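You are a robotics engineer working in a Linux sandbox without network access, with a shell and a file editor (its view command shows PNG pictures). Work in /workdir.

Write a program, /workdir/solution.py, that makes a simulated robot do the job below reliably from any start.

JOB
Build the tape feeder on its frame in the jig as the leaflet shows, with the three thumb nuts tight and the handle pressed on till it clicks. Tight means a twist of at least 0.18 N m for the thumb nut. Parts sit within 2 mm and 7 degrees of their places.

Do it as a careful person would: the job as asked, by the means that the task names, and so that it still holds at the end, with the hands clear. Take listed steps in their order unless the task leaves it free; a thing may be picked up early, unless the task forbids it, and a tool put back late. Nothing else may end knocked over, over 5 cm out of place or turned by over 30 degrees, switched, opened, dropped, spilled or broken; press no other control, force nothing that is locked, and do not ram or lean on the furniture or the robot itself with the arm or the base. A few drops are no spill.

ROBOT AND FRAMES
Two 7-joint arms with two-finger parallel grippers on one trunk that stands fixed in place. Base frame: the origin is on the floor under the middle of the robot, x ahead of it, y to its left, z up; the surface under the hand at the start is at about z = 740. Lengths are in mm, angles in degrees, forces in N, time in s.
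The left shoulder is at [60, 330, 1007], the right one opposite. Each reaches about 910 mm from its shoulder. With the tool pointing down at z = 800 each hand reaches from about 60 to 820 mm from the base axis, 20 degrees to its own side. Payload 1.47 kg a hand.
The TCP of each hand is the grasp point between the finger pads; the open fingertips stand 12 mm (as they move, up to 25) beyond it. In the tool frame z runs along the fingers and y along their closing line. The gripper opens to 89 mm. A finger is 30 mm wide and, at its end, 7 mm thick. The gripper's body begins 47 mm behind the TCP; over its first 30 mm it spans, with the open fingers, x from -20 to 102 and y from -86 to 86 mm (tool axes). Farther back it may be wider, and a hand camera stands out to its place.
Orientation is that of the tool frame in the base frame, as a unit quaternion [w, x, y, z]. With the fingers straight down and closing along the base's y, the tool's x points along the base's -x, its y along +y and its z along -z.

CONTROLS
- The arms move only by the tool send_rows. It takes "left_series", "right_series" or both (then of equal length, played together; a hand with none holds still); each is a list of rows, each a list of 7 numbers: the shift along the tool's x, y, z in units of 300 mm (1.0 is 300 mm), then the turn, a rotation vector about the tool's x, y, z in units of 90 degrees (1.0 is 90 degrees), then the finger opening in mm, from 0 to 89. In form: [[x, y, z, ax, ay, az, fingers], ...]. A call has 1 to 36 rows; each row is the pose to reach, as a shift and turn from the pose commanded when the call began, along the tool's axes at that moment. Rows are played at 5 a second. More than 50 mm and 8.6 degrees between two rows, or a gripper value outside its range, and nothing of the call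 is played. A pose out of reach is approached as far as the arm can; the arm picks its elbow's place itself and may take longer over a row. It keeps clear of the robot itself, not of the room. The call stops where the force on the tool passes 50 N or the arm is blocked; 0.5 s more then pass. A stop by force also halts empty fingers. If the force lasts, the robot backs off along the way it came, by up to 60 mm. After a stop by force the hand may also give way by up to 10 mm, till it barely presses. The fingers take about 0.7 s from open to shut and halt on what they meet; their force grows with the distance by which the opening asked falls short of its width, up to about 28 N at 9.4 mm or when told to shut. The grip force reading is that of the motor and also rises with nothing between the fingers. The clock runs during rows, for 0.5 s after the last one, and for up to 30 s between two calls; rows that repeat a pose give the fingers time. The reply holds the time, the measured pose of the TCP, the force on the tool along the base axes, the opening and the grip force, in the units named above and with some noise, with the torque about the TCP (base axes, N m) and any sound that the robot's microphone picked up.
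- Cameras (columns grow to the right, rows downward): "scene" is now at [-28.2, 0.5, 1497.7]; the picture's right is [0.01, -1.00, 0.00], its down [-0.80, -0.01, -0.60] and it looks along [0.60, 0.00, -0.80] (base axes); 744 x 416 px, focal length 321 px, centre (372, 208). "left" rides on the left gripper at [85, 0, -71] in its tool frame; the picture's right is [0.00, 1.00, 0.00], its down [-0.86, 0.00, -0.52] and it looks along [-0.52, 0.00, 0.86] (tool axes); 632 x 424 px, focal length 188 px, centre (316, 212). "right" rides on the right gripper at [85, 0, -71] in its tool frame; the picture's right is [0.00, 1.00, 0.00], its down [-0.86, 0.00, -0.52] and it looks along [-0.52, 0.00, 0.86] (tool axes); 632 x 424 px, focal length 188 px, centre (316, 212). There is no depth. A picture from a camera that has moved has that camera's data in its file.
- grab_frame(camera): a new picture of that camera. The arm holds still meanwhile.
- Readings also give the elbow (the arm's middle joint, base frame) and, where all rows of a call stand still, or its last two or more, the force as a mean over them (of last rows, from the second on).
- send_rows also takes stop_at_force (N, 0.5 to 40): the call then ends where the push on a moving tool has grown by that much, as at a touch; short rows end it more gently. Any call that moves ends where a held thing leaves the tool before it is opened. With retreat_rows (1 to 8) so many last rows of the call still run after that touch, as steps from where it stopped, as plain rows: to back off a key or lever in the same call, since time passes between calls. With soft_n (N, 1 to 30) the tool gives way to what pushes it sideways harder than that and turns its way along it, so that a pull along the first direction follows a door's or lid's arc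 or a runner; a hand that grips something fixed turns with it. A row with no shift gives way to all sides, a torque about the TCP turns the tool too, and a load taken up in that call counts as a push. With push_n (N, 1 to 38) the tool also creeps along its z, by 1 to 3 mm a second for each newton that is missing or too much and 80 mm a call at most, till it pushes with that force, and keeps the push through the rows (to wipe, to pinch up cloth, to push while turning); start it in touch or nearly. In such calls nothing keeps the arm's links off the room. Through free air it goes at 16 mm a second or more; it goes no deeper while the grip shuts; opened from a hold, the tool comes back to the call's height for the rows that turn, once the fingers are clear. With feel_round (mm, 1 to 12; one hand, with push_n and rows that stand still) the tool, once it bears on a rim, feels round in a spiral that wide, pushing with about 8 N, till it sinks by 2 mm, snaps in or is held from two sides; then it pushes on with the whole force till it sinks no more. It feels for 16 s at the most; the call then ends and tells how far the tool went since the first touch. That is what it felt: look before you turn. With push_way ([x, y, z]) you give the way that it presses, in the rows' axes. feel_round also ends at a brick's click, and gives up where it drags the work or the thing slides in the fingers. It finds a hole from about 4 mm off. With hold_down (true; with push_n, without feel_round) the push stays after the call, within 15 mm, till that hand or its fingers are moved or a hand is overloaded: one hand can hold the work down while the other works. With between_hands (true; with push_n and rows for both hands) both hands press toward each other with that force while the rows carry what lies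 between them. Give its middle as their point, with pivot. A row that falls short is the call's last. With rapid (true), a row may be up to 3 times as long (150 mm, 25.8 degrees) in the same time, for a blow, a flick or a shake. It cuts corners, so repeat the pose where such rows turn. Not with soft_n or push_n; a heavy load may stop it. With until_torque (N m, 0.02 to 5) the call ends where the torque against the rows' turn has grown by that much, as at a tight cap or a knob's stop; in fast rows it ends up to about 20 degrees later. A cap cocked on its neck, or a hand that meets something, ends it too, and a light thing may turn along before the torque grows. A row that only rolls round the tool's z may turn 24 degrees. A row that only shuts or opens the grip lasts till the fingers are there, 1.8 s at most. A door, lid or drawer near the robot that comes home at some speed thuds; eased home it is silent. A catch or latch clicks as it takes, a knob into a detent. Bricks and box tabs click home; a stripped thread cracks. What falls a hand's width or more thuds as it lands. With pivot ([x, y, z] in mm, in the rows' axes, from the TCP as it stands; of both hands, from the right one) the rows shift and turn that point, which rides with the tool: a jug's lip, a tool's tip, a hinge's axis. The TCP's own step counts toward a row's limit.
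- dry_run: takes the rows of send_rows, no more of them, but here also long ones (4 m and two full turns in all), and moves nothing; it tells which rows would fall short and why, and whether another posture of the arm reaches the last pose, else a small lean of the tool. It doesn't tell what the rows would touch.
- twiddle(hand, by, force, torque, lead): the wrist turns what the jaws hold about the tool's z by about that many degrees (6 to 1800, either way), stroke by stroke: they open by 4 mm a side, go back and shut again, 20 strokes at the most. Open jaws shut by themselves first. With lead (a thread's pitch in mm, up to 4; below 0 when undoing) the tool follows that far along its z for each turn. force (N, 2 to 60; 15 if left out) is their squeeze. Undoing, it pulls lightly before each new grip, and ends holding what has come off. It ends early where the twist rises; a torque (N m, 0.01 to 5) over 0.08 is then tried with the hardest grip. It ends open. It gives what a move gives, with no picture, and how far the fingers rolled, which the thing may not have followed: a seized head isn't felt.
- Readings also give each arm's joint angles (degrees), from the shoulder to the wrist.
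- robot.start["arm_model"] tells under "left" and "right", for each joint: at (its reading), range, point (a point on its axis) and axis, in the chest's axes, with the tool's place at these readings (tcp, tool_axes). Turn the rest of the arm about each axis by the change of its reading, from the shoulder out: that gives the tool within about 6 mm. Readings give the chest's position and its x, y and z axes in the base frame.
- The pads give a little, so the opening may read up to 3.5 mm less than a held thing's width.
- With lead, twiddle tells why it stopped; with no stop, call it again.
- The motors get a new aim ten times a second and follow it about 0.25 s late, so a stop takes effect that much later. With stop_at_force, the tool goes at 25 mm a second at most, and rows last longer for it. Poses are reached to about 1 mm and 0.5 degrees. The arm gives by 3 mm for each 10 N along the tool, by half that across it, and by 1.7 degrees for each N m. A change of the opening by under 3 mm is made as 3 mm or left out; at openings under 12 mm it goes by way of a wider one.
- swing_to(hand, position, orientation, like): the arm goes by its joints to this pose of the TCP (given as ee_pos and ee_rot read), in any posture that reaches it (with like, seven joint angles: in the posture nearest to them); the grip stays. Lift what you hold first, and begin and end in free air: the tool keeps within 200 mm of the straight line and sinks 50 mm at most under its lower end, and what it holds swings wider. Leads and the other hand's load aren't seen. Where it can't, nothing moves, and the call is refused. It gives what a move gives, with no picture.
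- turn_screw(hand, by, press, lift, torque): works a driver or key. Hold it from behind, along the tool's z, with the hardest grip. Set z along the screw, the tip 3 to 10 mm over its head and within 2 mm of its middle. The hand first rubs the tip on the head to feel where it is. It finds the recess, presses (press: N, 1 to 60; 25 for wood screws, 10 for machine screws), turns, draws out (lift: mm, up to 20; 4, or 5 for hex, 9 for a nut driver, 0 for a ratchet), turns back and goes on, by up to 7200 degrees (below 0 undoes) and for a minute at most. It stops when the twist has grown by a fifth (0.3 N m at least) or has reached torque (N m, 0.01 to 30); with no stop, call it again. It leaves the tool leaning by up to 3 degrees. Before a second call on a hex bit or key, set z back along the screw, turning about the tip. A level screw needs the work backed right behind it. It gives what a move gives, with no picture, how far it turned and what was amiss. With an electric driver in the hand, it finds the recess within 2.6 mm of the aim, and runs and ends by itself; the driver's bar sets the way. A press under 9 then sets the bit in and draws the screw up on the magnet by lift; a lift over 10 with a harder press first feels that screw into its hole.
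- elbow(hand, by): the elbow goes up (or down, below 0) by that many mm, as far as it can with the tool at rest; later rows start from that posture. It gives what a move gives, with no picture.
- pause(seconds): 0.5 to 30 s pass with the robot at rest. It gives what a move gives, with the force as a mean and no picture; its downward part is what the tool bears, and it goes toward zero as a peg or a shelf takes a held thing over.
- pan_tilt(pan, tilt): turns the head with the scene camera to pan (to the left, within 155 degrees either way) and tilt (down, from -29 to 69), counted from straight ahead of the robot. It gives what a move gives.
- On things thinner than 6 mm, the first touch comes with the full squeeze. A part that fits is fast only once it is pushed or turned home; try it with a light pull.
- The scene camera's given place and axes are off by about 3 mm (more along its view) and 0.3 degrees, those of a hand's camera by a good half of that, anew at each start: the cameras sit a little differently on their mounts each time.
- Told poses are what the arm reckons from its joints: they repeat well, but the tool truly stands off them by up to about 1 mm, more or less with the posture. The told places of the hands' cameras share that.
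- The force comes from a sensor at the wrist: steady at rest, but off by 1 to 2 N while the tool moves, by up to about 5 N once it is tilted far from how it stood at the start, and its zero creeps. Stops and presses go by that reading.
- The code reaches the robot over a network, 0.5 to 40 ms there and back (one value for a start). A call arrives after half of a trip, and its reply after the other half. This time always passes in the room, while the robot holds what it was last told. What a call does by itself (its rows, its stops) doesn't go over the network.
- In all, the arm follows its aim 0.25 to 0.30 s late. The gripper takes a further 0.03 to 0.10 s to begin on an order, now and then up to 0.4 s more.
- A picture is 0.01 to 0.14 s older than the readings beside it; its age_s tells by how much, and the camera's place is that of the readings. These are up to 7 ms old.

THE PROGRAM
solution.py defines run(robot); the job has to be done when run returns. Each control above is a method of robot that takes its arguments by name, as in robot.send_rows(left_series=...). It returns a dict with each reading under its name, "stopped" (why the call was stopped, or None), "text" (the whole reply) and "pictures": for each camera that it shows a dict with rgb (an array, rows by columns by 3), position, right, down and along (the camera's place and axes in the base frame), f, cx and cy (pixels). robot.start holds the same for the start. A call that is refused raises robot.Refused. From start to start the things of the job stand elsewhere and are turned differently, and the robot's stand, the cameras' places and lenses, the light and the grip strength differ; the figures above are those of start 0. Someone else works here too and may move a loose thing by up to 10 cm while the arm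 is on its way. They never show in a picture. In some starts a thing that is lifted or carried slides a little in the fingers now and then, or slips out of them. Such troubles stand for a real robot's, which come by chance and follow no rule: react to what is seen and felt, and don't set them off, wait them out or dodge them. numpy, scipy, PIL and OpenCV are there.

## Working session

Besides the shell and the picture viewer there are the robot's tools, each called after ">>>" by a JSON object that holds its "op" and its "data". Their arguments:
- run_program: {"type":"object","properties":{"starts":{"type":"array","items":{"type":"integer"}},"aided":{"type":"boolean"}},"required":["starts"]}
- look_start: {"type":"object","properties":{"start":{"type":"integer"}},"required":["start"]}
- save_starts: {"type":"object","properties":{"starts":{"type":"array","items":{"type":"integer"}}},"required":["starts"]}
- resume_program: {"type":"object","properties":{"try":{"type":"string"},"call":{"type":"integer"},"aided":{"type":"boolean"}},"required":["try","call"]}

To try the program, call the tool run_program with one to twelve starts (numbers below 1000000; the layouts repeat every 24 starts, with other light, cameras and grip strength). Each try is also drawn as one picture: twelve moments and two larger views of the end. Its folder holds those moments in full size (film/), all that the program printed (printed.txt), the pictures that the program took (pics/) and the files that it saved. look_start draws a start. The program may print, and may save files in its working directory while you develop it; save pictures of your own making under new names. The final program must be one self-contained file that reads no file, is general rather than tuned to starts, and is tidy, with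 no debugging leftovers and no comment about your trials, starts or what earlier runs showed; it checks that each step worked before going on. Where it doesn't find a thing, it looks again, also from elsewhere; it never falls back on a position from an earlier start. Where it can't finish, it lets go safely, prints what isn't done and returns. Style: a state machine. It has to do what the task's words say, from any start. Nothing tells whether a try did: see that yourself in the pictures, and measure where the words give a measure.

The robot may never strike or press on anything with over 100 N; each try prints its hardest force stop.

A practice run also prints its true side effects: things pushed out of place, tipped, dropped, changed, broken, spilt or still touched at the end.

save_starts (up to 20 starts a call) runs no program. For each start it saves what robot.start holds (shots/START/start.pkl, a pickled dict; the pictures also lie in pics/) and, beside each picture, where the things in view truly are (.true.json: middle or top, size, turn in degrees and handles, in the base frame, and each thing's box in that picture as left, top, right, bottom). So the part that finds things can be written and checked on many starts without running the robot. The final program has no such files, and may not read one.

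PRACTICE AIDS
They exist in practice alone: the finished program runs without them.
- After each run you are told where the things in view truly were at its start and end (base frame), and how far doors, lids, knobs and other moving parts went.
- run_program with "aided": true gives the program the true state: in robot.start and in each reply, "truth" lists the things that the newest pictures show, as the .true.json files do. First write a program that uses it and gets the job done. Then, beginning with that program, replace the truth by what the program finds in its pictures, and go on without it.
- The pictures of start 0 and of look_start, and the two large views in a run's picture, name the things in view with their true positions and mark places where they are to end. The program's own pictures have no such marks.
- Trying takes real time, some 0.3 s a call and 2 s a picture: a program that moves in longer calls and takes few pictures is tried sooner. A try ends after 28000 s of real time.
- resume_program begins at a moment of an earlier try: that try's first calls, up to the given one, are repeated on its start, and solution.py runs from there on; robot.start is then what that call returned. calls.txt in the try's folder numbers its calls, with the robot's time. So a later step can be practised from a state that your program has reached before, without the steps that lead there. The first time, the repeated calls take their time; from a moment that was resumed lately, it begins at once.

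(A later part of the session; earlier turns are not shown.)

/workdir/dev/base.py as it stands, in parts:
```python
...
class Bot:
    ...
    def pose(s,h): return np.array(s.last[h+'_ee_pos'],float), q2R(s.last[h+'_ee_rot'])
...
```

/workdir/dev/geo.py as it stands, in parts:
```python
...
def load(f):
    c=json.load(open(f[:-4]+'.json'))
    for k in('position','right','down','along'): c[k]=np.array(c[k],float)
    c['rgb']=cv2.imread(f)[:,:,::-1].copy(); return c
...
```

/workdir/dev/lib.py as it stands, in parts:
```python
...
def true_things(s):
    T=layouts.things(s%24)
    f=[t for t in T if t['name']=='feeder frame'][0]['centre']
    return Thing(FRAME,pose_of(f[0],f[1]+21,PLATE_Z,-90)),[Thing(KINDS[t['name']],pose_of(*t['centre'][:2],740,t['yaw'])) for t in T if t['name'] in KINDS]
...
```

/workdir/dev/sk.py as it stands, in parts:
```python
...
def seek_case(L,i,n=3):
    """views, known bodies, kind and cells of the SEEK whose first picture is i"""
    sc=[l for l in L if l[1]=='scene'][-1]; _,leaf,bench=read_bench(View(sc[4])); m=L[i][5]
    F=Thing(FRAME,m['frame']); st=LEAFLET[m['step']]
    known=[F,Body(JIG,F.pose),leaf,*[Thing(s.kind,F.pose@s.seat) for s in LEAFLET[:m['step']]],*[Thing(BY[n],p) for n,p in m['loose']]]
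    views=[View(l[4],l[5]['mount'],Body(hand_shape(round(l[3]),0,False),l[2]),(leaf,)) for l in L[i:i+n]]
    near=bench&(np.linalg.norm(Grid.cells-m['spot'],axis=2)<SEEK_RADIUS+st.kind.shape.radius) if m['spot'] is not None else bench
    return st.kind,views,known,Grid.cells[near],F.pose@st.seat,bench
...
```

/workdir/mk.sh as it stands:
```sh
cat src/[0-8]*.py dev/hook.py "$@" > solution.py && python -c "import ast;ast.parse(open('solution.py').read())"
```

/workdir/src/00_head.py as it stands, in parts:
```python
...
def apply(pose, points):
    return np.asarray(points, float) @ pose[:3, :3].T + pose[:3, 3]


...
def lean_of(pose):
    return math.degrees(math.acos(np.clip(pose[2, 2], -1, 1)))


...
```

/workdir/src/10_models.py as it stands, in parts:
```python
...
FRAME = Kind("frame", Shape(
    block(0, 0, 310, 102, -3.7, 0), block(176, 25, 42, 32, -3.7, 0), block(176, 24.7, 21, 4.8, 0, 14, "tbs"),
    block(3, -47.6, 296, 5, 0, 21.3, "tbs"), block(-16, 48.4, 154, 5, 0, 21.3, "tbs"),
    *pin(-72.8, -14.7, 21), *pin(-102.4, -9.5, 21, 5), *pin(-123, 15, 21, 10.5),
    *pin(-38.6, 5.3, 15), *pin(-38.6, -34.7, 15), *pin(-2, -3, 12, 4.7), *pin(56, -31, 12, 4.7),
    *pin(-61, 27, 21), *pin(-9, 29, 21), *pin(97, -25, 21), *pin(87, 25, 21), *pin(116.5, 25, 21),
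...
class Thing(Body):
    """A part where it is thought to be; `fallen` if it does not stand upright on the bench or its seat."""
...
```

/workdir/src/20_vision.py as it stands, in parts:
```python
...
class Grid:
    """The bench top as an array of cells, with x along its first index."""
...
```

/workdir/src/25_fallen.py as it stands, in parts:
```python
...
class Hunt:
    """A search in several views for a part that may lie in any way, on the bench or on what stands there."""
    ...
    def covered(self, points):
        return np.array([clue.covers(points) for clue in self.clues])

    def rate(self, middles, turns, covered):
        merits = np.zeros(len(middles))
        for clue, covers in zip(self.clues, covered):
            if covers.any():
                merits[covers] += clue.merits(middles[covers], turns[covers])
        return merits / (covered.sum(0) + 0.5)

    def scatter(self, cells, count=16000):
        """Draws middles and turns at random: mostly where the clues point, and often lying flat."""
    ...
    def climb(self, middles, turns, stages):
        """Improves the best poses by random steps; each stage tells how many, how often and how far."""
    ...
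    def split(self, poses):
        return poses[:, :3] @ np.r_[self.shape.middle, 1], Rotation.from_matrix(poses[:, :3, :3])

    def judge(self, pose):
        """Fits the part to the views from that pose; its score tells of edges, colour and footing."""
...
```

```bash
cd /workdir && cat src/30_arm.py src/40_plan.py
```

```text
# ---------------------------------------------------------------- arms

TOOL_IN_HAND = np.diag([-1.0, 1.0, -1.0, 1.0])
SHOULDER = np.array([60.0, 330.0, 1007.0])
ARM_SPAN = 642.0                # from the shoulder to the wrist's centre, at the most
WRIST_OFFSET, HAND_LENGTH = 76.0, 247.0
STRAIGHT_ELBOW = 23.0           # the fourth joint's angle when the arm is straight
FULL_OPEN = 89.0


class Setback(Exception):
    """Something went other than planned; the state machine takes stock and tries again."""


def raised(stance, by):
    return stance + [0, 0, by, 0, 0]


def distinct(*stances):
    """The stances after the first, but for those that repeat the one before."""
    return [stance for before, stance in itertools.pairwise(stances) if abs(stance - before).max() > 0.01]


class Arm:
    def __init__(self, robot, side):
        self.robot, self.side = robot, side
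        self.sign = 1 if side == "left" else -1
        self.shoulder = SHOULDER * [1, self.sign, 1]
        self.home = np.array([340.0, 560.0 * self.sign, 950.0, 180.0, 0.0])
        self.mount = None           # where the camera truly is, from its told place
        self.frame = None           # where the frame is, as this arm reckons
        self.heard = ""
        self.read(robot.start)
        self.opening = min(self.width, FULL_OPEN)
        self.resync()

    def read(self, reply):
        w, x, y, z = reply[self.side + "_ee_rot"]
        tool = np.eye(4)
        tool[:3, :3] = Rotation.from_quat([x, y, z, w]).as_matrix()
        tool[:3, 3] = reply[self.side + "_ee_pos"]
        self.pose = tool @ TOOL_IN_HAND
        self.force = np.array(reply[self.side + "_force"], float)
        self.torque = np.array(reply[self.side + "_wrist_torque"], float)
        self.width = reply[self.side + "_gripper_width"]
        self.joints = reply[self.side + "_joint angles"]
        self.stop = reply.get("stopped") or ""
        self.heard += str(reply.get("heard", ""))

    def resync(self):
        """Takes the measured pose for the commanded one."""
        self.aim = self.pose.copy()
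        position = self.pose[:3, 3]
        rough = self.bearing(position) + 180 + self.sign * self.joints[6]
        self.stance = np.array([*position, rough + wrap(yaw_of(self.pose) - rough), tilt_of(self.pose)])

    def bearing(self, point):
        return math.degrees(math.atan2(point[1] - self.shoulder[1], point[0] - self.shoulder[0]))

    def stance_of(self, pose):
        """The stance of a pose, with the yaw that lies within the wrist's range."""
        middle = self.bearing(pose[:3, 3]) + 180
        return np.array([*pose[:3, 3], middle + wrap(yaw_of(pose) - middle), tilt_of(pose)])

    def wrist_turn(self, stance):
        return abs(stance[3] - self.bearing(stance) - 180)

    def slack(self, stance):
        """How much farther the arm could stretch from a stance."""
        pose = pose_of(*stance)
        line = apply(pose, [0, 0, HAND_LENGTH]) - self.shoulder
        along = line @ pose[:3, 2]
        return ARM_SPAN - math.hypot(math.sqrt(line @ line - along ** 2) - WRIST_OFFSET, along)

    def within_reach(self, stance, slack=0):
        inward = np.r_[self.shoulder[:2] - stance[:2], 0, 0, 0]
        nearer = (stance + share * inward for share in np.arange(0, 0.5, 0.01))
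        return next((near for near in nearer if self.slack(near) > slack), stance)

    def rows(self, stances):
        origin = inverse(self.aim @ TOOL_IN_HAND)
        rows = []
        for stance in stances:
            step = origin @ pose_of(*stance) @ TOOL_IN_HAND
            turn = Rotation.from_matrix(step[:3, :3]).as_rotvec(degrees=True)
            rows.append([*(step[:3, 3] / 300).tolist(), *(turn / 90).tolist(), float(self.opening)])
        return {self.side + "_series": rows}

    def play(self, stances, **options):
        """Plays one row for each stance; tells whether the call was stopped."""
        self.read(self.robot.send_rows(**self.rows(stances), **options))
        self.stance = np.array(stances[-1], float)
        self.aim = pose_of(*self.stance)
        fell_short = np.linalg.norm(self.pose[:3, 3] - self.stance[:3]) > 4 and np.linalg.norm(self.force) < 6
        if self.stop or fell_short:
            self.resync()
        return bool(self.stop)

    def move(self, *goals, step=40.0, mend=lambda stance: stance):
        """Goes through free air by way of the given stances; `mend` may alter those between them."""
        path, at = [], self.stance
        for goal in goals:
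            change = goal - at
            count = math.ceil(max(np.linalg.norm(change[:3]) / step, np.linalg.norm(change[3:]) / 8.0))
            path += [self.within_reach(mend(at + change * i / count)) for i in range(1, count)] + [goal] * 2
            at = goal
        while path:
            count = sum(1 for _ in itertools.takewhile(lambda s: abs(s[3] - self.stance[3]) < 170, path[:36]))
            piece, path = path[:count], path[count:]
            if self.play(piece) or np.linalg.norm(self.pose[:3, 3] - piece[-1][:3]) > 6:
                raise Setback(f"the {self.side} arm did not get through: {self.stop}")
            # Rows count from the commanded pose, which the scattered readings tell best on average.
            self.aim = self.aim @ twist(0.35 * twist_of(inverse(self.aim) @ self.pose))

    def lower(self, by, force, step):
        """Goes straight down, or up, till it touches; tells whether it did."""
        count = min(36, max(1, math.ceil(abs(by) / step)))
        return self.play([raised(self.stance, -by * (i + 1) / count) for i in range(count)], stop_at_force=force)

    def lift_elbow(self):
        """Brings the elbow up again where it has drifted aside, which would run a joint to its end."""
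        if abs(self.joints[2]) > 20 and abs(self.joints[5]) > 12:
            self.read(self.robot.elbow(hand=self.side, by=300))

    def unlock_elbow(self):
        """Swings the arm back from a stretch at which its elbow has gone past straight."""
        if self.joints[3] < STRAIGHT_ELBOW + 4:
            tool = pose_of(*self.within_reach(raised(self.stance, 55), 25)) @ TOOL_IN_HAND
            x, y, z, w = Rotation.from_matrix(tool[:3, :3]).as_quat().tolist()
            like = [*self.joints[:3], STRAIGHT_ELBOW + 30, *self.joints[4:]]
            self.read(self.robot.swing_to(hand=self.side, position=tool[:3, 3].tolist(), orientation=[w, x, y, z],
                                          like=like))
            self.resync()

    def feel_round(self, radius, force):
        """Slides what is held round in a spiral, pressing down, till it sinks."""
        down = -(self.aim @ TOOL_IN_HAND)[2, :3]
        self.play([self.stance] * 3, push_n=force, push_way=down.tolist(), feel_round=radius)
        self.resync()

    def fingers(self, opening):
        self.opening = min(opening, FULL_OPEN)
        self.play([self.stance] * 3)

    def grip(self, width, tolerance=3.0):
        """Shuts the fingers; tells whether they hold something of that width."""
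        self.opening = 0
        for _ in range(3):
            before = self.width
            self.play([self.stance])
            if self.width < width + 1.5 or abs(self.width - before) < 0.3:
                break
        return self.width > 3 and abs(self.width - width) < tolerance

    def look(self, screens=()):
        picture = self.robot.grab_frame(camera=self.side)["pictures"][self.side]
        hand = Body(hand_shape(round(self.width), whole=False), self.pose)
        return View(picture, np.eye(4) if self.mount is None else self.mount, hand, screens)


# ---------------------------------------------------------------- planning a transfer

TILTS = (0, 20, 33, 45)
RIGHTING_TILTS = (-20, 68)      # between these, camera and wrist stay clear of the bench
SPARE_AT_PICK = 9.0             # how much wider than a part the fingers come down


@dataclass
class Transfer:
    """One arm takes a part at one stance and leaves it at another."""
    cost: float
    arm: Arm
    grip: Grip
    spare: float
    pick: np.ndarray
    drop: np.ndarray
    start: np.ndarray           # the part's poses once it is gripped, and when it is left
    goal: np.ndarray


def holds(kind, tilts):
    """The ways to hold a part, the best first: (cost, grip, the hand's pose in the part's axes)."""
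    ways = []
    for grip, tilt, flip in itertools.product(kind.grips, tilts, (0, 180) if kind.period else (0,)):
        anchor = 8.5 + tilt / 10 if tilt else 0.0       # leaning pads hold with their lower corner
        depth = grip.depth + (15 - anchor) * math.sin(math.radians(tilt))
        for slide in (0,) if tilt else grip.slides:
            pose = pose_of(grip.x, 0, depth, grip.yaw) @ pose_of(slide, 0, 0, flip, tilt)
            ways.append((grip.cost + tilt / 6 + abs(slide) / 10, grip,
                         pose @ pose_of(-anchor, 0, finger_reach(grip.width))))
    return sorted(ways, key=lambda way: way[0])


def clearance(body, obstacles, within=25.0):
    return min((body.gap(other, within) for other in obstacles
                if apart(other.pose, body.pose) < other.reach + body.reach + within), default=within)


def best_stance(arm, kind, pose, hold, hand, obstacles, room, liking):
    """The best (cost, stance) for a hold on a part at `pose`, among the part's turns that are all one."""
    options = []
    for turn in np.arange(0, 360, kind.period or 15):
        stance = arm.stance_of(pose @ pose_of(0, 0, 0, turn) @ hold)
        slack, wrist = min(arm.slack(stance), arm.slack(raised(stance, 70))), arm.wrist_turn(stance)
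        if slack > 0 and wrist < (70 if stance[4] > 1 else 160):
            options.append((max(0, 15 - slack) / 10 + (wrist / 120) ** 2 + liking(stance), stance))
    best = math.inf, None
    for cost, stance in sorted(options, key=lambda option: option[0]):
        if cost >= best[0]:
            break
        gap = clearance(Body(hand, pose_of(*stance)), obstacles)
        cost += max(0, room + 4 - gap) ** 2 / 6
        if gap > room and cost < best[0]:
            best = cost, stance
    return best


def plan_transfer(arms, thing, goal, obstacles, tilts=TILTS, liking=lambda stance: 0, skew=0):
    """The best way to bring a thing to `goal` in one hold, or None; shutting may turn it by `skew`."""
    best, kind = None, thing.kind
    start, spare = thing.pose @ pose_of(0, 0, 0, skew), SPARE_AT_PICK + 0.8 * abs(skew)
    for (cost, grip, hold), arm in itertools.product(holds(kind, tilts), arms):
        if best and cost >= best.cost:
            break
        to_drop, drop = best_stance(arm, kind, goal, hold, hand_shape(grip.width, grip.spare), obstacles,
                                    0.3, liking)
        if drop is None:
            continue
        to_pick, pick = best_stance(arm, kind, start, hold, hand_shape(grip.width, spare), obstacles,
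                                    2.0, lambda stance: abs(stance[3] - drop[3]) / 180)
        cost += to_drop + to_pick
        if pick is not None and (best is None or cost < best.cost):
            best = Transfer(cost, arm, grip, spare, pick, drop, start, goal)
    return best


def spots(near):
    """Places in the middle of the bench, the nearest to those poses first."""
    grid = np.array(list(itertools.product(range(360, 760, 30), range(-420, 421, 30))))
    return sorted(grid, key=lambda spot: sum(np.sum((spot - pose[:2, 3]) ** 2) for pose in near))


def free_places(thing, obstacles, near):
    """Poses on the bench where a thing stands well clear of all else."""
    for spot in spots(near):
        for turn in (0, 45, -45, 90, -90) if thing.kind.period else (0,):
            body = Body(thing.shape, pose_of(*spot, BENCH_Z, yaw_of(thing.pose) + turn))
            if clearance(body, obstacles, 30) >= 30:
                yield body.pose


def plan_relay(arms, thing, goal, obstacles):
    """A transfer to a free place on the bench from where an upright hand brings the thing to `goal`."""
    places = (place for place in free_places(thing, obstacles, (thing.pose, goal))
              if plan_transfer(arms, Thing(thing.kind, place), goal, obstacles, (0,)))
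    tries = itertools.tee(itertools.islice(places, 80), 5)
    for skew, places in zip((0, 12, -12, 24, -24), tries):
        for place in places:
            transfer = plan_transfer(arms, thing, place, obstacles, (*TILTS, 57), skew=skew)
            if transfer:
                return transfer
    return None


def pinches(thing):
    """The ways to take a fallen part between two level faces, the best first: (cost, width, pose, tilt).

    `pose` is the hand's, and `tilt` is the one to which it then turns to bring the part most nearly upright.
    """
    ways, tilts = [], np.arange(RIGHTING_TILTS[0], RIGHTING_TILTS[1] + 1, 2)
    for prism in (prism for prism in thing.shape.prisms if prism.high > prism.low):
        middle, height = np.r_[prism.outline.mean(0), (prism.low + prism.high) / 2], prism.high - prism.low
        faces = [[*face, 0] for face in (prism.outline + np.roll(prism.outline, 1, 0)) / 2 - middle[:2]]
        for face in (*faces[::1 + len(faces) // 30], [0, 0, height / 2], [0, 0, -height / 2]):
            width = 2 * float(np.linalg.norm(face))
            x, y, slope = thing.pose[:3, :3] @ face * 2 / width
            if not 4 < width < 72 or abs(slope) > 0.65:
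                continue
            doubt = 6 * abs(slope) + 6 / height + np.linalg.norm(middle - thing.shape.middle) / 8
            for tilt, slide, beyond in itertools.product((RIGHTING_TILTS[0], *TILTS), (0, -8, 8), (0, 4, 9)):
                pose = pose_of(*apply(thing.pose, middle), math.degrees(math.atan2(-x, y)), tilt)
                across, _, along = pose[:3, :3].T @ thing.pose[:3, 2]
                uprightness = along * np.cos(np.radians(tilts)) - across * np.sin(np.radians(tilts))
                costs = (np.degrees(np.arccos(np.clip(uprightness, -1, 1))) / 20) ** 1.6 + abs(tilts) / 60
                cost = doubt + costs.min() + abs(tilt) / 12 + abs(slide + tilts[costs.argmin()] / 8) / 8 - beyond / 5
                pose = pose @ pose_of(slide, 0, finger_reach(width) - beyond)
                ways.append((cost, round(width, 1), pose, tilts[costs.argmin()]))
    return sorted(ways, key=lambda way: way[0])


def plan_rescue(arms, thing, goal, obstacles):
    """A transfer that takes a part as it lies and stands it as upright as it can on a free place, or None."""
    best = None
    for (cost, width, pose, tilt), arm, spare in itertools.product(pinches(thing), arms, (10.0, 5.0)):
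        if best and cost >= best.cost:
            break
        pick, hand = arm.stance_of(pose), Body(hand_shape(width, spare), pose)
        if min(arm.slack(pick), arm.slack(raised(pick, 70))) <= 0 or hand.lowest < BENCH_Z + 1 \
                or arm.wrist_turn(pick) > (90 if pick[4] > 21 else 160) or hand.gap(thing, 2) < -1.5:
            continue
        gap = clearance(hand, obstacles, 6)
        cost += (6 - gap) ** 2 / 3 + 10 / spare + (arm.wrist_turn(pick) / 120) ** 2
        if gap > 0 and (best is None or cost < best.cost):
            best = Transfer(cost, arm, Grip(width, 0, spare=14), spare, pick, np.r_[pick[:4], tilt], thing.pose, None)
    return best and with_free_place(best, thing, obstacles, goal)


def with_free_place(transfer, thing, obstacles, near):
    """Completes a rescue by the place for the part; a hand that leans far does so across the arm's plane."""
    arm, tilt = transfer.arm, transfer.drop[4]
    held, hand = inverse(pose_of(*transfer.pick)) @ thing.pose, hand_shape(transfer.grip.width, transfer.grip.spare)
    bodies = [Body(shape, pose_of(0, 0, 0, 0, tilt) @ pose) for shape, pose in ((hand, np.eye(4)), (thing.shape, held))]
    height = BENCH_Z - min(body.lowest for body in bodies)
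    for spot in spots((thing.pose, near)):
        yaws = [arm.bearing(spot) + 180 + turn for turn in ((90, -90) if tilt > 25 else range(-135, 136, 15))]
        for yaw in sorted(yaws, key=lambda yaw: abs(yaw - transfer.pick[3])):
            drop = np.array([*spot, height, yaw, tilt])
            pose = pose_of(*drop)
            if 40 < arm.slack(drop) < 270 and clearance(Body(thing.shape, pose @ held), obstacles, 35) >= 35 \
                    and clearance(Body(hand, pose), obstacles) > 15:
                return replace(transfer, drop=drop, goal=pose @ held)
    return None
```

```bash
cd /workdir && sed -n 1,300p src/50_job.py
```

```text
# ---------------------------------------------------------------- the state machine

TRAVEL_Z = BENCH_Z + 90         # of an empty hand's TCP
CARRY_HEIGHTS = (60, 38)        # of a carried part over the bench: near the jig, and away from it
SURVEYS = (((365, 420, 920, 180, 0), (545, 420, 920, 180, 0), (710, 400, 890, 180, 25),
            (710, 140, 890, 180, 25), (545, 140, 920, 180, 0), (365, 140, 920, 180, 0)),
           ((330, 520, 900, 180, 0), (470, 520, 900, 180, 0), (620, 500, 890, 180, 20),
            (740, 280, 900, 180, 35), (620, 280, 890, 180, 10), (620, 30, 890, 180, 15),
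            (470, 30, 900, 180, 0), (470, 280, 900, 180, 0), (330, 280, 900, 180, 0), (330, 30, 900, 180, 0)))
SEEK_RADIUS, LEAST_FALLEN_SCORE = 110, 1.0
INSERTIONS = {NUT: (3, 0.8, 7), HANDLE: (5, 1.5, 10)}   # force, mm a row, and how high it may stay
PLAIN_INSERTION = (5, 1.5, 2.5)
NUT_LEAD, THREAD_TURNS, STROKE_SPARE = 0.8, 10, 8.0
SEATING_TORQUE, TIGHTENING_TORQUE, PROVING_TORQUE = 0.12, 0.3, 0.22
PRESS_FORCES = (22, 32, 40)
ATTEMPTS_PER_STEP = 24


class State(Enum):
    ORIENT = auto()
    SURVEY = auto()
    PLAN = auto()
    INSPECT = auto()
    GRASP = auto()
    CARRY = auto()
    SET_DOWN = auto()
    ALIGN = auto()
    INSERT = auto()
    SCREW = auto()
    PRESS = auto()
    CHECK = auto()
    RECOVER = auto()
    SEEK = auto()
    LEAVE = auto()
    END = auto()


ATTEMPT_STATES = (State.SURVEY, State.INSPECT, State.RECOVER, State.SEEK)


class Job:
    def __init__(self, robot):
        self.robot = robot
        self.arms = [Arm(robot, side) for side in ("left", "right")]
        self.todo = list(LEAFLET)
        self.frame = self.leaflet = self.bench = None
        self.loose, self.fitted = [], []
        self.part = self.transfer = None
        self.held = self.gripped = None         # the part's pose in the hand's axes: now, and at first
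        self.held_width = 0.0
        self.spot = None                        # where to seek the part, once the fingers have been at it
        self.fastened = False
        self.attempts = self.surveys = 0

    def run(self):
        state = State.ORIENT
        while state is not State.END:
            self.attempts += state in ATTEMPT_STATES
            if self.attempts > ATTEMPTS_PER_STEP:
                state = State.LEAVE
            try:
                state = getattr(self, state.name.lower())()
            except (Setback, self.robot.Refused) as trouble:
                print(f"{state.name}: {trouble}")
                state = State.END if state is State.LEAVE else State.RECOVER
        print("not done: " + ", ".join(step.kind.name for step in self.todo) if self.todo else "done")

    # ---- what is known

    @property
    def step(self):
        return self.todo[0]

    @property
    def arm(self):
        return self.transfer.arm

    @property
    def seat(self):
        return self.frame.pose @ self.step.seat

    @property
    def screens(self):
        return (self.leaflet,) if self.leaflet else ()

    @property
    def porch(self):
        """The x up to which a hand may turn and go sideways, clear of the leaflet."""
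        return self.leaflet.pose[0, 3] - 175 if self.leaflet else math.inf

    def obstacles(self, but=None):
        things = [thing for thing in self.fitted + self.loose if thing is not but]
        return [self.frame, Body(JIG, self.frame.pose), *self.screens, *things]

    def missing(self, kind):
        """How many parts of that kind are still to be fitted and not known to lie anywhere."""
        return sum(step.kind is kind for step in self.todo) - sum(thing.kind is kind for thing in self.loose)

    def over_seat(self, pose):
        return pose[2, 3] - self.seat[2, 3]

    def on_pins(self, pose):
        """Whether the part, at that pose, is on the pins of its seat, however far down."""
        seat = pose_of(0, 0, self.over_seat(pose)) @ self.seat
        turn = 15 if self.step.kind in (NUT, HANDLE) else 6
        return self.over_seat(pose) < self.step.entry + 1 and self.step.kind.alike(seat, pose, 4, turn)

    def bare_bench(self):
        area = self.bench.copy()
        for body in self.obstacles():
            area &= Grid.outside(body, 2)
        return area

    def search(self, views):
        """Looks in the views for the missing parts, as they stand on the bench."""
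        area = self.bare_bench()
        kinds = dict.fromkeys(step.kind for step in self.todo if self.missing(step.kind) > 0)
        things = [thing for kind in kinds for thing in detect(kind, views, area)]
        for thing in sorted(things, key=lambda thing: -thing.score):
            if self.missing(thing.kind) > 0 and clearance(thing, self.loose) > -4:
                self.loose.append(thing)

    def update(self, view):
        """Checks the loose parts that a view shows well, and looks for those that have left their places."""
        for thing in list(self.loose):
            spot = apply(thing.pose, thing.kind.patch[:3])
            if thing is self.part or view.shows_well(spot, 0.5 * thing.kind.patch[3]):
                self.loose.remove(thing)
                again = match(thing.kind, view, spot[:2], 7)
                if again and again.score > thing.kind.least:
                    self.loose.append(again)
        self.search([view])

    # ---- moving about

    def make_room(self, arm):
        for other in self.arms:
            if other is not arm and np.linalg.norm(other.stance - other.home) > 20:
                self.go(other, other.home)

    def travel(self, arm, goal):
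        self.make_room(arm)
        self.go(arm, goal)

    def route(self, arm, start, end):
        """The corners of a way across; near the leaflet it leads only straight toward it or away from it."""
        far = np.linalg.norm(end - start) > 30
        porches = [np.r_[self.porch, stance[1:]] for stance in (start, end) if far and stance[0] > self.porch]
        return [arm.within_reach(stance) for stance in (start, *porches, end)]

    def go(self, arm, goal):
        """Takes an empty hand up, across and down."""
        start, end = (raised(stance, max(0, TRAVEL_Z - stance[2])) for stance in (arm.stance, goal))
        arm.move(*distinct(arm.stance, *self.route(arm, start, end), goal))
        arm.lift_elbow()

    def approach(self, start, end):
        """The stance from which to go to `end`, so that little of the way leads over the jig."""
        def risk(one, two):
            points = apply(inverse(self.frame.pose), np.linspace(one, two, 30)[:, :3]) * [1, 1, 0]
            return np.linalg.norm((two - one)[:2]) * (1 + 4 * JIG.encloses(points, 20).mean())

        corners = [end + [length * math.cos(way), length * math.sin(way), 0, 0, 0]
                   for way in np.radians(range(0, 360, 30)) for length in (0, 60, 90, 120, 150)]
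        return min((corner for corner in corners if corner[0] < self.porch and self.arm.slack(corner) > 0),
                   key=lambda corner: risk(start, corner) + risk(corner, end), default=end)

    def bring(self, stance):
        """Carries the part to over that stance: low over the bench, and higher near the jig."""
        arm, jig = self.arm, Body(JIG, self.frame.pose)

        def lifted(stance):
            part = Body(self.part.shape, pose_of(*stance) @ self.held)
            sunk = stance - [0, 0, part.lowest - BENCH_Z, 0, 0]
            gap = jig.gap(Body(self.part.shape, pose_of(*sunk) @ self.held), 70)
            return raised(sunk, np.interp(gap, (25, 70), CARRY_HEIGHTS))

        end = lifted(np.r_[stance[:4], self.transfer.pick[4]])
        start = np.maximum(lifted(arm.stance), arm.stance)
        corners = [*self.route(arm, start, self.approach(start, end)), end]
        way = distinct(arm.stance, start, *map(lifted, corners[1:]))
        arm.move(*way, step=30, mend=lambda stance: lifted(stance) if any(stance[:2] != start[:2]) else stance)

    def let_go(self, spare=None):
        arm = self.arm
        arm.fingers(self.held_width + (spare or self.transfer.grip.spare))
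        self.held = None
        arm.move(raised(arm.stance, 24), step=8)

    def check_hold(self):
        if self.arm.width < self.held_width - 3 or "left the tool" in self.arm.stop:
            self.held = None
            raise Setback(f"the {self.part.kind.name} has slipped out")

    # ---- finding the frame and the parts

    def orient(self):
        for arm in self.arms:
            arm.opening = FULL_OPEN
            arm.lift_elbow()
            self.go(arm, arm.home)
        for pan, tilt in ((0, 50), (10, 58), (-10, 44)):
            self.robot.pan_tilt(pan=pan, tilt=tilt)
            picture = self.robot.grab_frame(camera="scene")["pictures"]["scene"]
            jig, self.leaflet, self.bench = read_bench(View(picture))
            if jig is not None:
                for arm in self.arms:
                    self.find_frame(arm, jig)
                return State.SURVEY
        raise Setback("the jig is not to be seen")

    def find_frame(self, arm, jig):
        """Looks at the frame from three sides, which also tells how the camera sits on its mount."""
        arm.mount, sightings = None, []
        spot = jig[:3, 3] + [0, 80 * arm.sign, 85]
        for yaw in (180, 180 - 90 * arm.sign, 180 + 90 * arm.sign):
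            self.travel(arm, arm.within_reach(arm.stance_of(pose_of(*spot, yaw))))
            view = arm.look()
            if sightings:
                first = sightings[0][1]
                seen = match(FRAME, view, apply(first, FRAME.patch[:3])[:2], 8, [yaw_of(first)], PLATE_Z)
            else:
                yaws = [yaw_of(jig) + flip + turn for flip in (0, 180) for turn in np.arange(-6, 6.1, 1.5)]
                seen = match(FRAME, view, jig[:2, 3], 30, yaws, PLATE_Z)
            if not seen or refine(seen, [view], (3, 3, 3, 0.6, 0.6, 1), reaches=FAR_REACHES) < FRAME.least:
                raise Setback("the frame is not to be seen in the jig")
            sightings.append((view, seen.pose))
        first = sightings[0][1]
        arm.mount, arm.frame = calibrate(sightings, pose_of(*first[:2, 3], PLATE_Z, yaw_of(first)))
        self.frame = Thing(FRAME, arm.frame)

    def survey(self):
        """Looks over the whole bench with the hands' cameras, from other places each time."""
        kind, views = self.step.kind, []
        for arm in sorted(self.arms, key=lambda arm: -np.linalg.norm(arm.stance - arm.home)):
            arm.opening = FULL_OPEN
            for stance in SURVEYS[self.surveys % 2]:
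                self.travel(arm, np.array(stance, float) * [1, arm.sign, 1, 1, 1])
                views.append(arm.look(self.screens))
        self.surveys += 1
        before, self.loose = [thing.pose for thing in self.loose if thing is not self.part], []
        self.search(views)
        astray = [thing for thing in self.loose if thing.kind is kind and self.part
                  and all(apart(thing.pose, pose) > 15 for pose in before)]
        if self.missing(kind) and not astray:
            thing = Hunt(kind, views, self.obstacles(), self.bench).run(Grid.cells[self.bench])[0]
            astray = [thing] if thing.score > 0.7 * LEAST_FALLEN_SCORE else []
        if astray:
            self.part, self.spot = astray[0], astray[0].pose[:2, 3]
            return State.SEEK
        return State.PLAN

    def seek(self):
        """Looks from three sides for the part, however it lies, round the spot where it was last."""
        kind, views = self.step.kind, []
        x, y = min(self.spot[0], self.porch), self.spot[1]
        arm = max(self.arms, key=lambda arm: arm.sign * y + 0.4 * np.linalg.norm(arm.stance[:2] - arm.home[:2]))
        arm.opening = FULL_OPEN
        yaws = [arm.bearing((x, y)) + 180 + turn for turn in (-90, 0, 90)]
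        for yaw in yaws if arm.stance[3] < yaws[1] else reversed(yaws):
            self.travel(arm, arm.within_reach(np.array([x, y, TRAVEL_Z, yaw, 0])))
            views.append(arm.look(self.screens))
        self.loose = [thing for thing in self.loose if thing is not self.part]
        near = self.bench & (np.linalg.norm(Grid.cells - self.spot, axis=2) < SEEK_RADIUS + kind.shape.radius)
        guesses = [pose_of(0, 0, height) @ self.seat for height in (0, 5)]
        guesses += [thing.pose for thing in detect(kind, views, near & self.bare_bench())]
        thing = Hunt(kind, views, self.obstacles(), self.bench).run(Grid.cells[near], guesses)[0]
        return self.take_up(thing) if thing.score > LEAST_FALLEN_SCORE else State.SURVEY

    def take_up(self, thing):
        """Goes on with a part that has been found again: on its seat, upright on the bench, or fallen."""
        kind, pose = thing.kind, thing.pose
        if self.on_pins(pose):
            if self.over_seat(pose) < 2.5 and (self.fastened or kind not in (NUT, HANDLE)):
                return self.accept()
            thing = Thing(kind, pose_of(0, 0, self.over_seat(pose)) @ self.seat)
        elif lean_of(pose) < 8 and pose[2, 3] < BENCH_Z + 3:
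            self.loose.append(Thing(kind, pose_of(*pose[:2, 3], BENCH_Z, yaw_of(pose))))
            self.choose(self.loose[-1:])
            return State.INSPECT
        self.loose.append(thing)
        self.choose([thing])
        return State.GRASP

    # ---- bringing a part

    def plan(self):
        if not self.todo:
            return State.LEAVE
        parts = [thing for thing in self.loose if thing.kind is self.step.kind]
        if not parts:
            return State.SURVEY
        self.choose(parts)
        return State.INSPECT

    def choose(self, parts):
        """Plans the transfer of one of the parts: to its seat, or else to a place from where that works."""
        def liking(stance):
```

```bash
cd /workdir && sed -n 300,600p src/50_job.py; cat dev/sk.py; cat dev/sm.py
```

```text
        def liking(stance):
            """The camera is to see the frame, not the bench beyond its ends."""
            return max(0, abs(apply(inverse(self.frame.pose) @ pose_of(*stance), [-60, 0, 0])[0]) - 130) / 30

        direct = partial(plan_transfer, tilts=(0,) if self.step.kind is NUT else TILTS, liking=liking)
        self.part, self.spot = parts[0], parts[0].pose[:2, 3]
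        for planner in (plan_rescue,) if self.part.fallen else (direct, plan_relay, plan_rescue):
            options = [(planner(self.arms, part, self.seat, self.obstacles(part)), part) for part in parts]
            options = [option for option in options if option[0]]
            if options:
                self.transfer, self.part = min(options, key=lambda option: option[0].cost)
                self.spot = self.part.pose[:2, 3]
                return
        raise Setback(f"there is no way to take the {self.step.kind.name}")

    def inspect(self):
        """Looks at the part from just over it, and from higher up if it has gone."""
        arm, kind, expected = self.arm, self.step.kind, self.part.pose
        arm.opening = FULL_OPEN
        for height in (62, 160):
            self.travel(arm, arm.within_reach(raised(self.transfer.pick, height)))
            self.update(arm.look(self.screens))
            near = [thing for thing in self.loose if thing.kind is kind and apart(thing.pose, expected) < 25]
            if near and height < 100:
                self.choose(near)
                return State.GRASP
            if not self.missing(kind):
                print(f"the {kind.name} has been moved")
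                return State.PLAN
        return State.SEEK

    def grasp(self):
        arm, transfer, part = self.arm, self.transfer, self.part
        arm.opening = min(transfer.grip.width + transfer.spare, FULL_OPEN)
        self.travel(arm, raised(transfer.pick, 28))
        if arm.lower(28, 6, 3.5):
            raise Setback(f"the fingers met something on the way to the {part.kind.name}")
        if refine(Body(part.shape, part.pose), [arm.look()], (1.5, 1.5, 0.01, 0.01, 0.01, 2)) < 0.7 * part.kind.least:
            raise Setback(f"the {part.kind.name} is not between the fingers")
        if not arm.grip(transfer.grip.width, 8 if part.fallen else 3):
            raise Setback(f"the fingers missed the {part.kind.name}")
        part.pose = transfer.start @ pose_of(0, 0, 0, wrap(yaw_of(arm.pose) - transfer.pick[3]))
        part.score = refine(part, [arm.look()], (2, 2, 0.01, 0.01, 0.01, part.kind.play))
        self.loose.remove(part)
        self.held = self.gripped = inverse(arm.pose) @ part.pose
        self.held_width = arm.width
        return State.INSERT if self.on_pins(part.pose) else State.CARRY

    def carry(self):
        self.spot = None
        if self.arm.lower(-12, 12, 4):
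            self.check_hold()
            raise Setback(f"the {self.part.kind.name} is caught")
        self.bring(self.transfer.drop)
        self.check_hold()
        return State.ALIGN if self.on_pins(self.transfer.goal) else State.SET_DOWN

    def set_down(self):
        """Stands the part on the bench, and has another look at it."""
        arm, drop = self.arm, self.transfer.drop
        arm.move(raised(drop, 45), raised(drop, 15), step=15)
        arm.lower(24, 3, 1.2)
        self.let_go()
        arm.move(raised(arm.stance, 40) * [1, 1, 1, 1, 0], step=10)
        self.spot = self.transfer.goal[:2, 3]
        return State.SEEK

    # ---- fitting a part

    def track(self, view):
        """Finds how the part now sits between the fingers."""
        arm, part = self.arm, self.part
        start = arm.pose @ self.gripped
        axes = pose_of(*apply(arm.pose, [0, 0, -18]), yaw_of(arm.pose))
        trials = []
        for sunk in (0, 3, 6, 9):
            part.pose = pose_of(0, 0, -sunk) @ start
            score = refine(part, [view], (0.3, 0.4, 3, 0.2, 1.5 if part.kind.period else 0.3, part.kind.play), axes)
            trials.append((score - 0.01 * sunk, part.pose))
        part.score, part.pose = max(trials, key=lambda trial: trial[0])
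        self.held = inverse(arm.pose) @ part.pose

    def stance_for(self, goal):
        """The stance that puts the held part at `goal`, or at a turn of it that is all one."""
        turn = yaw_of(inverse(goal) @ self.arm.pose @ self.held)
        period = self.part.kind.period
        turn = period * round(turn / period) if period else turn
        return self.arm.stance_of(goal @ pose_of(0, 0, 0, turn) @ inverse(self.held))

    def seat_in(self, view, part):
        """The seat's pose as this view shows it, with the part in the way."""
        frame = Thing(FRAME, self.arm.frame)
        screens = [thing for thing in (*self.fitted, part) if not thing.clear]
        refine(frame, [view], (1, 1, 0.6, 0.15, 0.15, 0.3), self.seat, screens)
        return frame.pose @ self.step.seat

    def align(self):
        """Brings the part just over its pins, by two looks at both."""
        arm, entry = self.arm, self.step.entry
        for height in (entry + 8, entry + 4):
            view = arm.look()
            self.track(view)
            arm.move(raised(self.stance_for(self.seat_in(view, self.part)), height), step=10)
            self.check_hold()
        return State.INSERT

    def insert(self):
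        """Lowers the part over its pins, giving way to what pushes it aside."""
        arm, kind = self.arm, self.step.kind
        force, pace, enough = INSERTIONS.get(kind, PLAIN_INSERTION)
        arm.heard, rest = "", arm.force
        for attempt in range(5):
            touched = arm.lower(max(0, self.over_seat(arm.aim @ self.held)) + 1.5, force + attempt, pace)
            self.check_hold()
            push = arm.force - rest
            if touched and self.over_seat(arm.pose @ self.held) > enough:
                self.track(arm.look())
            if not touched or self.over_seat(arm.pose @ self.held) <= enough:
                break
            if attempt == 1:
                arm.feel_round(3, 8)
            else:
                arm.move(arm.stance + [*(0.15 * push[:2]), 0.5, 0, 0])
        else:
            if self.over_seat(arm.pose @ self.held) < self.step.entry - 4:
                self.held = None
            raise Setback(f"the {kind.name} does not go down on its seat")
        if kind is NUT:
            return State.SCREW
        self.let_go()
        return State.PRESS if kind is HANDLE else State.CHECK

    def free_sweep(self, stance):
        """The yaws, to either side of a stance's, between which open fingers can roll untouched."""
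        hand, ends = hand_shape(NUT.grips[0].width, STROKE_SPARE), []
        for way in (5, -5):
            trials = (stance + [0, 0, 0, turn, 0] for turn in range(way, 18 * way, way))
            free = itertools.takewhile(lambda trial: self.arm.wrist_turn(trial) < 135 and clearance(
                Body(hand, pose_of(*trial)), self.obstacles()) > 2, trials)
            ends.append([stance, *free][-1][3])
        return ends

    def stroke(self, hub, first, last, step, torque):
        """Takes a new grip on the nut and turns it clockwise; tells whether it resisted with that torque."""
        arm, width = self.arm, NUT.grips[0].width
        offset = np.zeros(3) if self.held is None else self.held[:3, 3] * [1, 1, 0]

        def roll(to, level, lead, step):
            start = arm.stance[3]
            yaws = np.linspace(start, to, 1 + math.ceil(abs(to - start) / step))
            return [np.r_[apply(pose_of(*hub[:2], level + lead * (yaw - start) / 360, yaw), -offset), yaw, 0]
                    for yaw in yaws]

        if self.held is None:
            arm.opening = width + STROKE_SPARE
            rows = roll(first, hub[2], 0, 22)
        else:
            rows = roll(first, arm.stance[2], 0, 22)
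        self.held = None
        if arm.play(rows):
            raise Setback(f"the hand was stopped at the nut: {arm.stop}")
        if not arm.grip(width):
            raise Setback("the fingers missed the thumb nut")
        arm.play(roll(last, arm.stance[2], NUT_LEAD, step), until_torque=torque)
        return "torque grew" in arm.stop

    def screw(self):
        """Runs the nut down stroke by stroke, tightens it, and proves that it is tight."""
        arm, grip = self.arm, NUT.grips[0]
        level = self.seat[2, 3] + grip.depth + 2 + finger_reach(grip.width)
        hub = np.r_[(arm.pose @ self.held)[:2, 3], level, arm.stance[3], 0]
        first, last = self.free_sweep(hub)
        near = max(last, first - 60)
        for _ in range(math.ceil(THREAD_TURNS * 360 / max(first - last, 45))):
            if self.stroke(hub, first, last, 22, SEATING_TORQUE):
                self.stroke(hub, first, near, 4, TIGHTENING_TORQUE)
                if self.stroke(hub, first, near, 4, PROVING_TORQUE):
                    self.fastened = True
                    self.let_go(STROKE_SPARE)
                    return State.CHECK
        raise Setback("the thumb nut does not get tight")

    def press(self):
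        """Presses on the handle with shut fingers, harder each time, till it clicks."""
        arm = self.arm
        arm.fingers(0)
        above = arm.stance
        top = self.seat[2, 3] + HANDLE.shape.box[1][2] + finger_reach(0)
        for force in PRESS_FORCES:
            arm.lower(arm.stance[2] - top + 26, force, 1.2)
            self.fastened = self.fastened or "snap" in arm.heard
            if self.fastened:
                break
        arm.move(above, step=8)
        if not self.fastened:
            raise Setback("the handle did not click")
        return State.CHECK

    def check(self):
        """Makes sure, by a look, that the part is down on its seat."""
        arm, kind = self.arm, self.step.kind
        arm.move(raised(arm.stance, 26))
        arm.fingers(FULL_OPEN)
        view = arm.look()
        seat = self.seat_in(view, Thing(kind, self.seat))
        part, screens = Thing(kind, seat), [thing for thing in self.fitted if not thing.clear]
        part.score = refine(part, [view], (0.3, 0.3, 3, 1, 1, 2), screens=screens)
        if part.score < 0.75 * kind.least or not kind.alike(seat, part.pose, 3, 6):
            raise Setback(f"the {kind.name} is not seen on its seat")
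        return self.accept()

    def accept(self):
        print(f"{self.step.kind.name} fitted")
        self.fitted.append(Thing(self.step.kind, self.seat))
        self.todo.pop(0)
        self.part = self.spot = None
        self.attempts, self.fastened = 0, False
        return State.PLAN

    # ---- setbacks and the end

    def recover(self):
        """Tries again with a part that is still held, every other time by way of the bench; else seeks it."""
        if any(arm.frame is None for arm in self.arms):
            return State.ORIENT
        arm = max(self.arms, key=lambda arm: np.linalg.norm(arm.stance - arm.home))
        arm.unlock_elbow()
        arm.lift_elbow()
        if self.part is None:
            return State.PLAN
        if self.held is not None and arm.width > self.held_width - 3:
            if self.attempts % 2:
                self.transfer = replace(self.transfer, drop=self.transfer.pick, goal=self.transfer.start)
            return State.CARRY
        self.held = None
        if self.spot is None:
            self.spot = arm.pose[:2, 3]
        if arm.opening == 0:
            arm.fingers(arm.width + 6)
        self.go(arm, raised(arm.stance, max(0, TRAVEL_Z - arm.stance[2])))
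        return State.SEEK

    def leave(self):
        """Lays down what is still held, and takes both hands clear."""
        if self.held is not None:
            with suppress(Setback):
                self.bring(self.transfer.pick)
            self.arm.lower(80, 4, 2.2)
            self.let_go()
        for arm in self.arms:
            if arm.opening == 0:
                arm.fingers(arm.width + 6)
            arm.unlock_elbow()
            self.go(arm, arm.home)
        return State.END


def run(robot):
    Job(robot).run()
from lib import *
BY={k.name:k for k in KINDS.values()}
def seek_case(L,i,n=3):
    """views, known bodies, kind and cells of the SEEK whose first picture is i"""
    sc=[l for l in L if l[1]=='scene'][-1]; _,leaf,bench=read_bench(View(sc[4])); m=L[i][5]
    F=Thing(FRAME,m['frame']); st=LEAFLET[m['step']]
    known=[F,Body(JIG,F.pose),leaf,*[Thing(s.kind,F.pose@s.seat) for s in LEAFLET[:m['step']]],*[Thing(BY[n],p) for n,p in m['loose']]]
    views=[View(l[4],l[5]['mount'],Body(hand_shape(round(l[3]),0,False),l[2]),(leaf,)) for l in L[i:i+n]]
    near=bench&(np.linalg.norm(Grid.cells-m['spot'],axis=2)<SEEK_RADIUS+st.kind.shape.radius) if m['spot'] is not None else bench
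    return st.kind,views,known,Grid.cells[near],F.pose@st.seat,bench
def show(views,things,at,name='v1.png',h=45):
    ims=[]
    for v in views:
        c=np.clip(v.project(np.array(at,float)).astype(int)-h,0,[632-2*h,424-2*h]); ims.append(overlay(v,things,4,box=np.r_[c,c+2*h]))
    cv2.imwrite(name,np.hstack(ims)[...,::-1])
"""short summary of runs: sm.py NNN"""
import sys,glob,re
for d in sorted(glob.glob(f'/workdir/runs/{sys.argv[1]}*')):
    out=''; st=''; part=''; last=None; t=0
    for l in open(d+'/trace.txt'):
        l=l.rstrip()
        m=re.match(r'  \d+ t(\d+)',l)
        if m: t=m[1]; n=l.split()[0]
        if re.match('[A-Z_]+ ',l+' ') and not l.startswith(' '): st,_,part=l.partition(' ')
        add=''
        if 'SETBACK' in l: add=f'#{n} {st}!'+l.split('SETBACK')[1].replace(' did not get through: stopped in row','').replace('the ','')[:(60 if 'TEST' not in l else 10)]+(l[l.rfind('('):] if st in('CHECK','GRASP') else '')
        elif l.startswith('  located'): add=l[10:].split(' ; ')[0]+(' /'+l.split(' ; ')[1].split('] ')[1].split(' [')[0] if len(sys.argv)>2 else '')
        elif l.startswith('  TRUE'): add=l.strip()
        elif l.startswith('SURVEY') and part!='white gear' or l.startswith('SET_DOWN'): add=st
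        elif l.startswith('  plan') and st=='SEEK': w=l.split(); add=f'{w[4]} {w[9][:-1]}>{w[14][:-1]}'
        elif l.startswith(('Traceback','  File')) or 'Error' in l: add=l
        if add:
            if part!=last: out+=f'\n  {part}:'; last=part
            out+=' '+add
    P=open(d+'/printed.txt').read().strip().split('\n')
    print(d.split('/')[-1],f't{t}',P[-1][:60],out)
```

```bash
cd /workdir && sh mk.sh && cat > dev/t18.py <<'E'
from sk import *
L=pickle.load(open('runs/024_start64/log.pkl','rb'))
S=[i for i,l in enumerate(L) if l[0]=='survey']; _,T=true_things(64); F=Thing(FRAME,L[S[0]][5]['frame'])
_,views,known,cells,seat,bench=seek_case(L,S[0],12)
t=T[4]; H=Hunt(t.kind,views,known+[o for o in T if o is not t],bench)
th=H.judge(t.pose); print(t.pose[:3,3],th.score,th.parts)
m,tu=H.scatter(Grid.cells[bench]); d=np.linalg.norm(m[:,:2]-t.pose[:2,3],axis=1); print((d<30).sum())
cov=H.covered(apply(t.pose,[t.shape.middle]))[:,0]; print(cov)
ims=[]
for c,v in zip(cov,H.clues):
    if c:
        ims.append(np.vstack([v.view.rgb.astype(np.uint8)[...,::-1],cv2.cvtColor(np.clip(v.paint*255,0,255).astype(np.uint8),cv2.COLOR_GRAY2BGR),cv2.cvtColor(np.clip(v.hint*1000,0,255).astype(np.uint8),cv2.COLOR_GRAY2BGR)]))
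cv2.imwrite('v1.png',cv2.resize(np.hstack(ims[:3]),None,fx=.75,fy=.75))
E
PYTHONPATH=dev python dev/t18.py
```

```text
Traceback (most recent call last):
  File "/workdir/dev/t18.py", line 1, in <module>
    from sk import *
  File "/workdir/dev/sk.py", line 1, in <module>
    from lib import *
  File "/workdir/dev/lib.py", line 3, in <module>
    for _f in sorted(glob.glob('/workdir/src/[0-8]*.py')): exec(compile(open(_f).read(),_f,'exec'))
                                                           ~~~~^^^^^^^^^^^^^^^^^^^^^^^^^^^^^^^^^^^^
  File "/workdir/src/00_head.py", line 14, in <module>
    import cv2
ModuleNotFoundError: No module named 'cv2'
```

```bash
cd /workdir && python dev/t18.py
```

```text
[748. 299. 740.] 1.7477849312378189 (np.float64(0.5032686709461596), np.float64(0.7212497569325896), -1.6792043374769037, np.float64(0.8470667591320762))
9566
[False False False False False False False False  True  True False False]
```

View /workdir/v1.png

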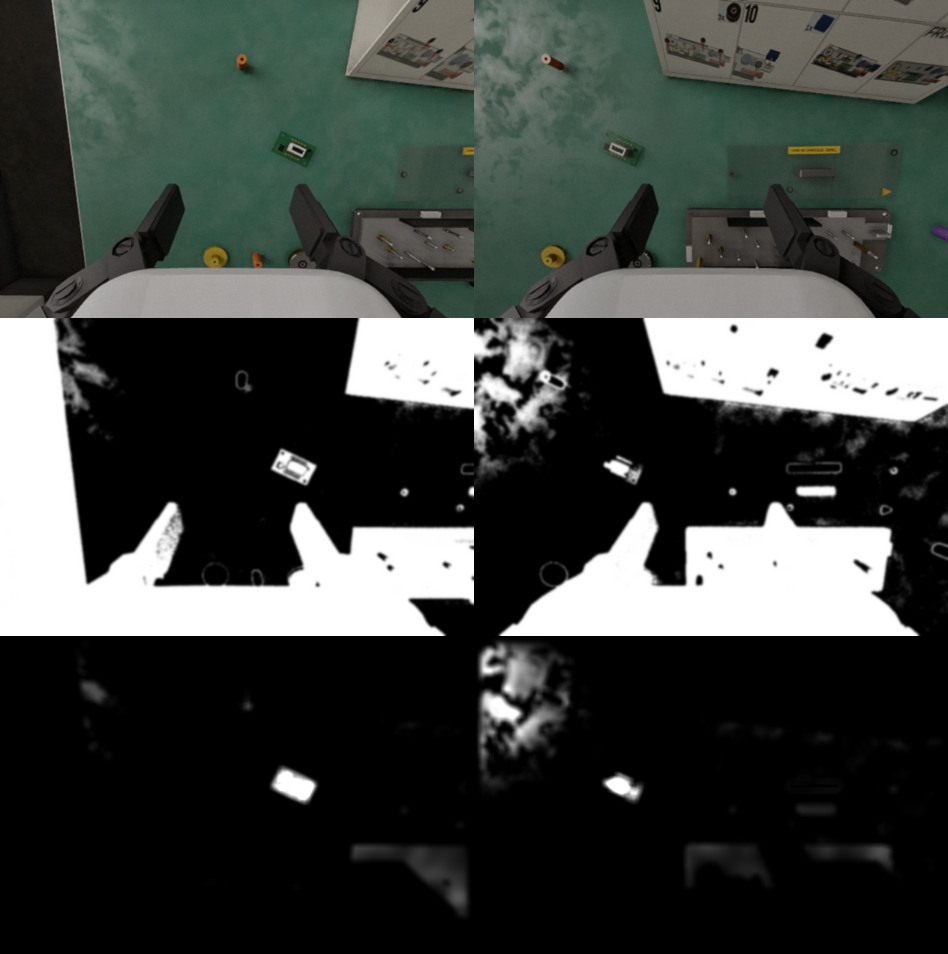

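```bash
cd /workdir && cat >> dev/t18.py <<'E'
R=H.climb(m,tu,((2000, 8, 4.0), (500, 20, 2.0), (150, 30, 1.0)))
for p in R:
    P=p[None]; print(np.round(p[:3,3]),round(lean_of(p)),H.rate(*H.split(P),H.covered(apply(p,[H.shape.middle]))), H.covered(apply(p,[H.shape.middle])).sum(), H.judge(p).score)
E
python dev/t18.py
```

```text
[748. 299. 740.] 1.7477849312378189 (np.float64(0.5032686709461596), np.float64(0.7212497569325896), -1.6792043374769037, np.float64(0.8470667591320762))
9566
[False False False False False False False False  True  True False False]
[617.  20. 777.] 86 [0.74] 2 0.5042338307025854
[618.  27. 789.] 87 [0.73] 2 0.597248030186919
[617.  22. 778.] 86 [0.73] 2 0.5183061456831264
[618.  28. 786.] 84 [0.73] 2 0.6500848248299497
[617.  38. 779.] 86 [0.62] 3 0.30962806101867846
[616.  31. 782.] 95 [0.72] 2 0.5451148839900936
[618.  18. 782.] 87 [0.72] 2 0.7763769572583762
[616.  17. 782.] 92 [0.72] 2 0.4849922133628091
```

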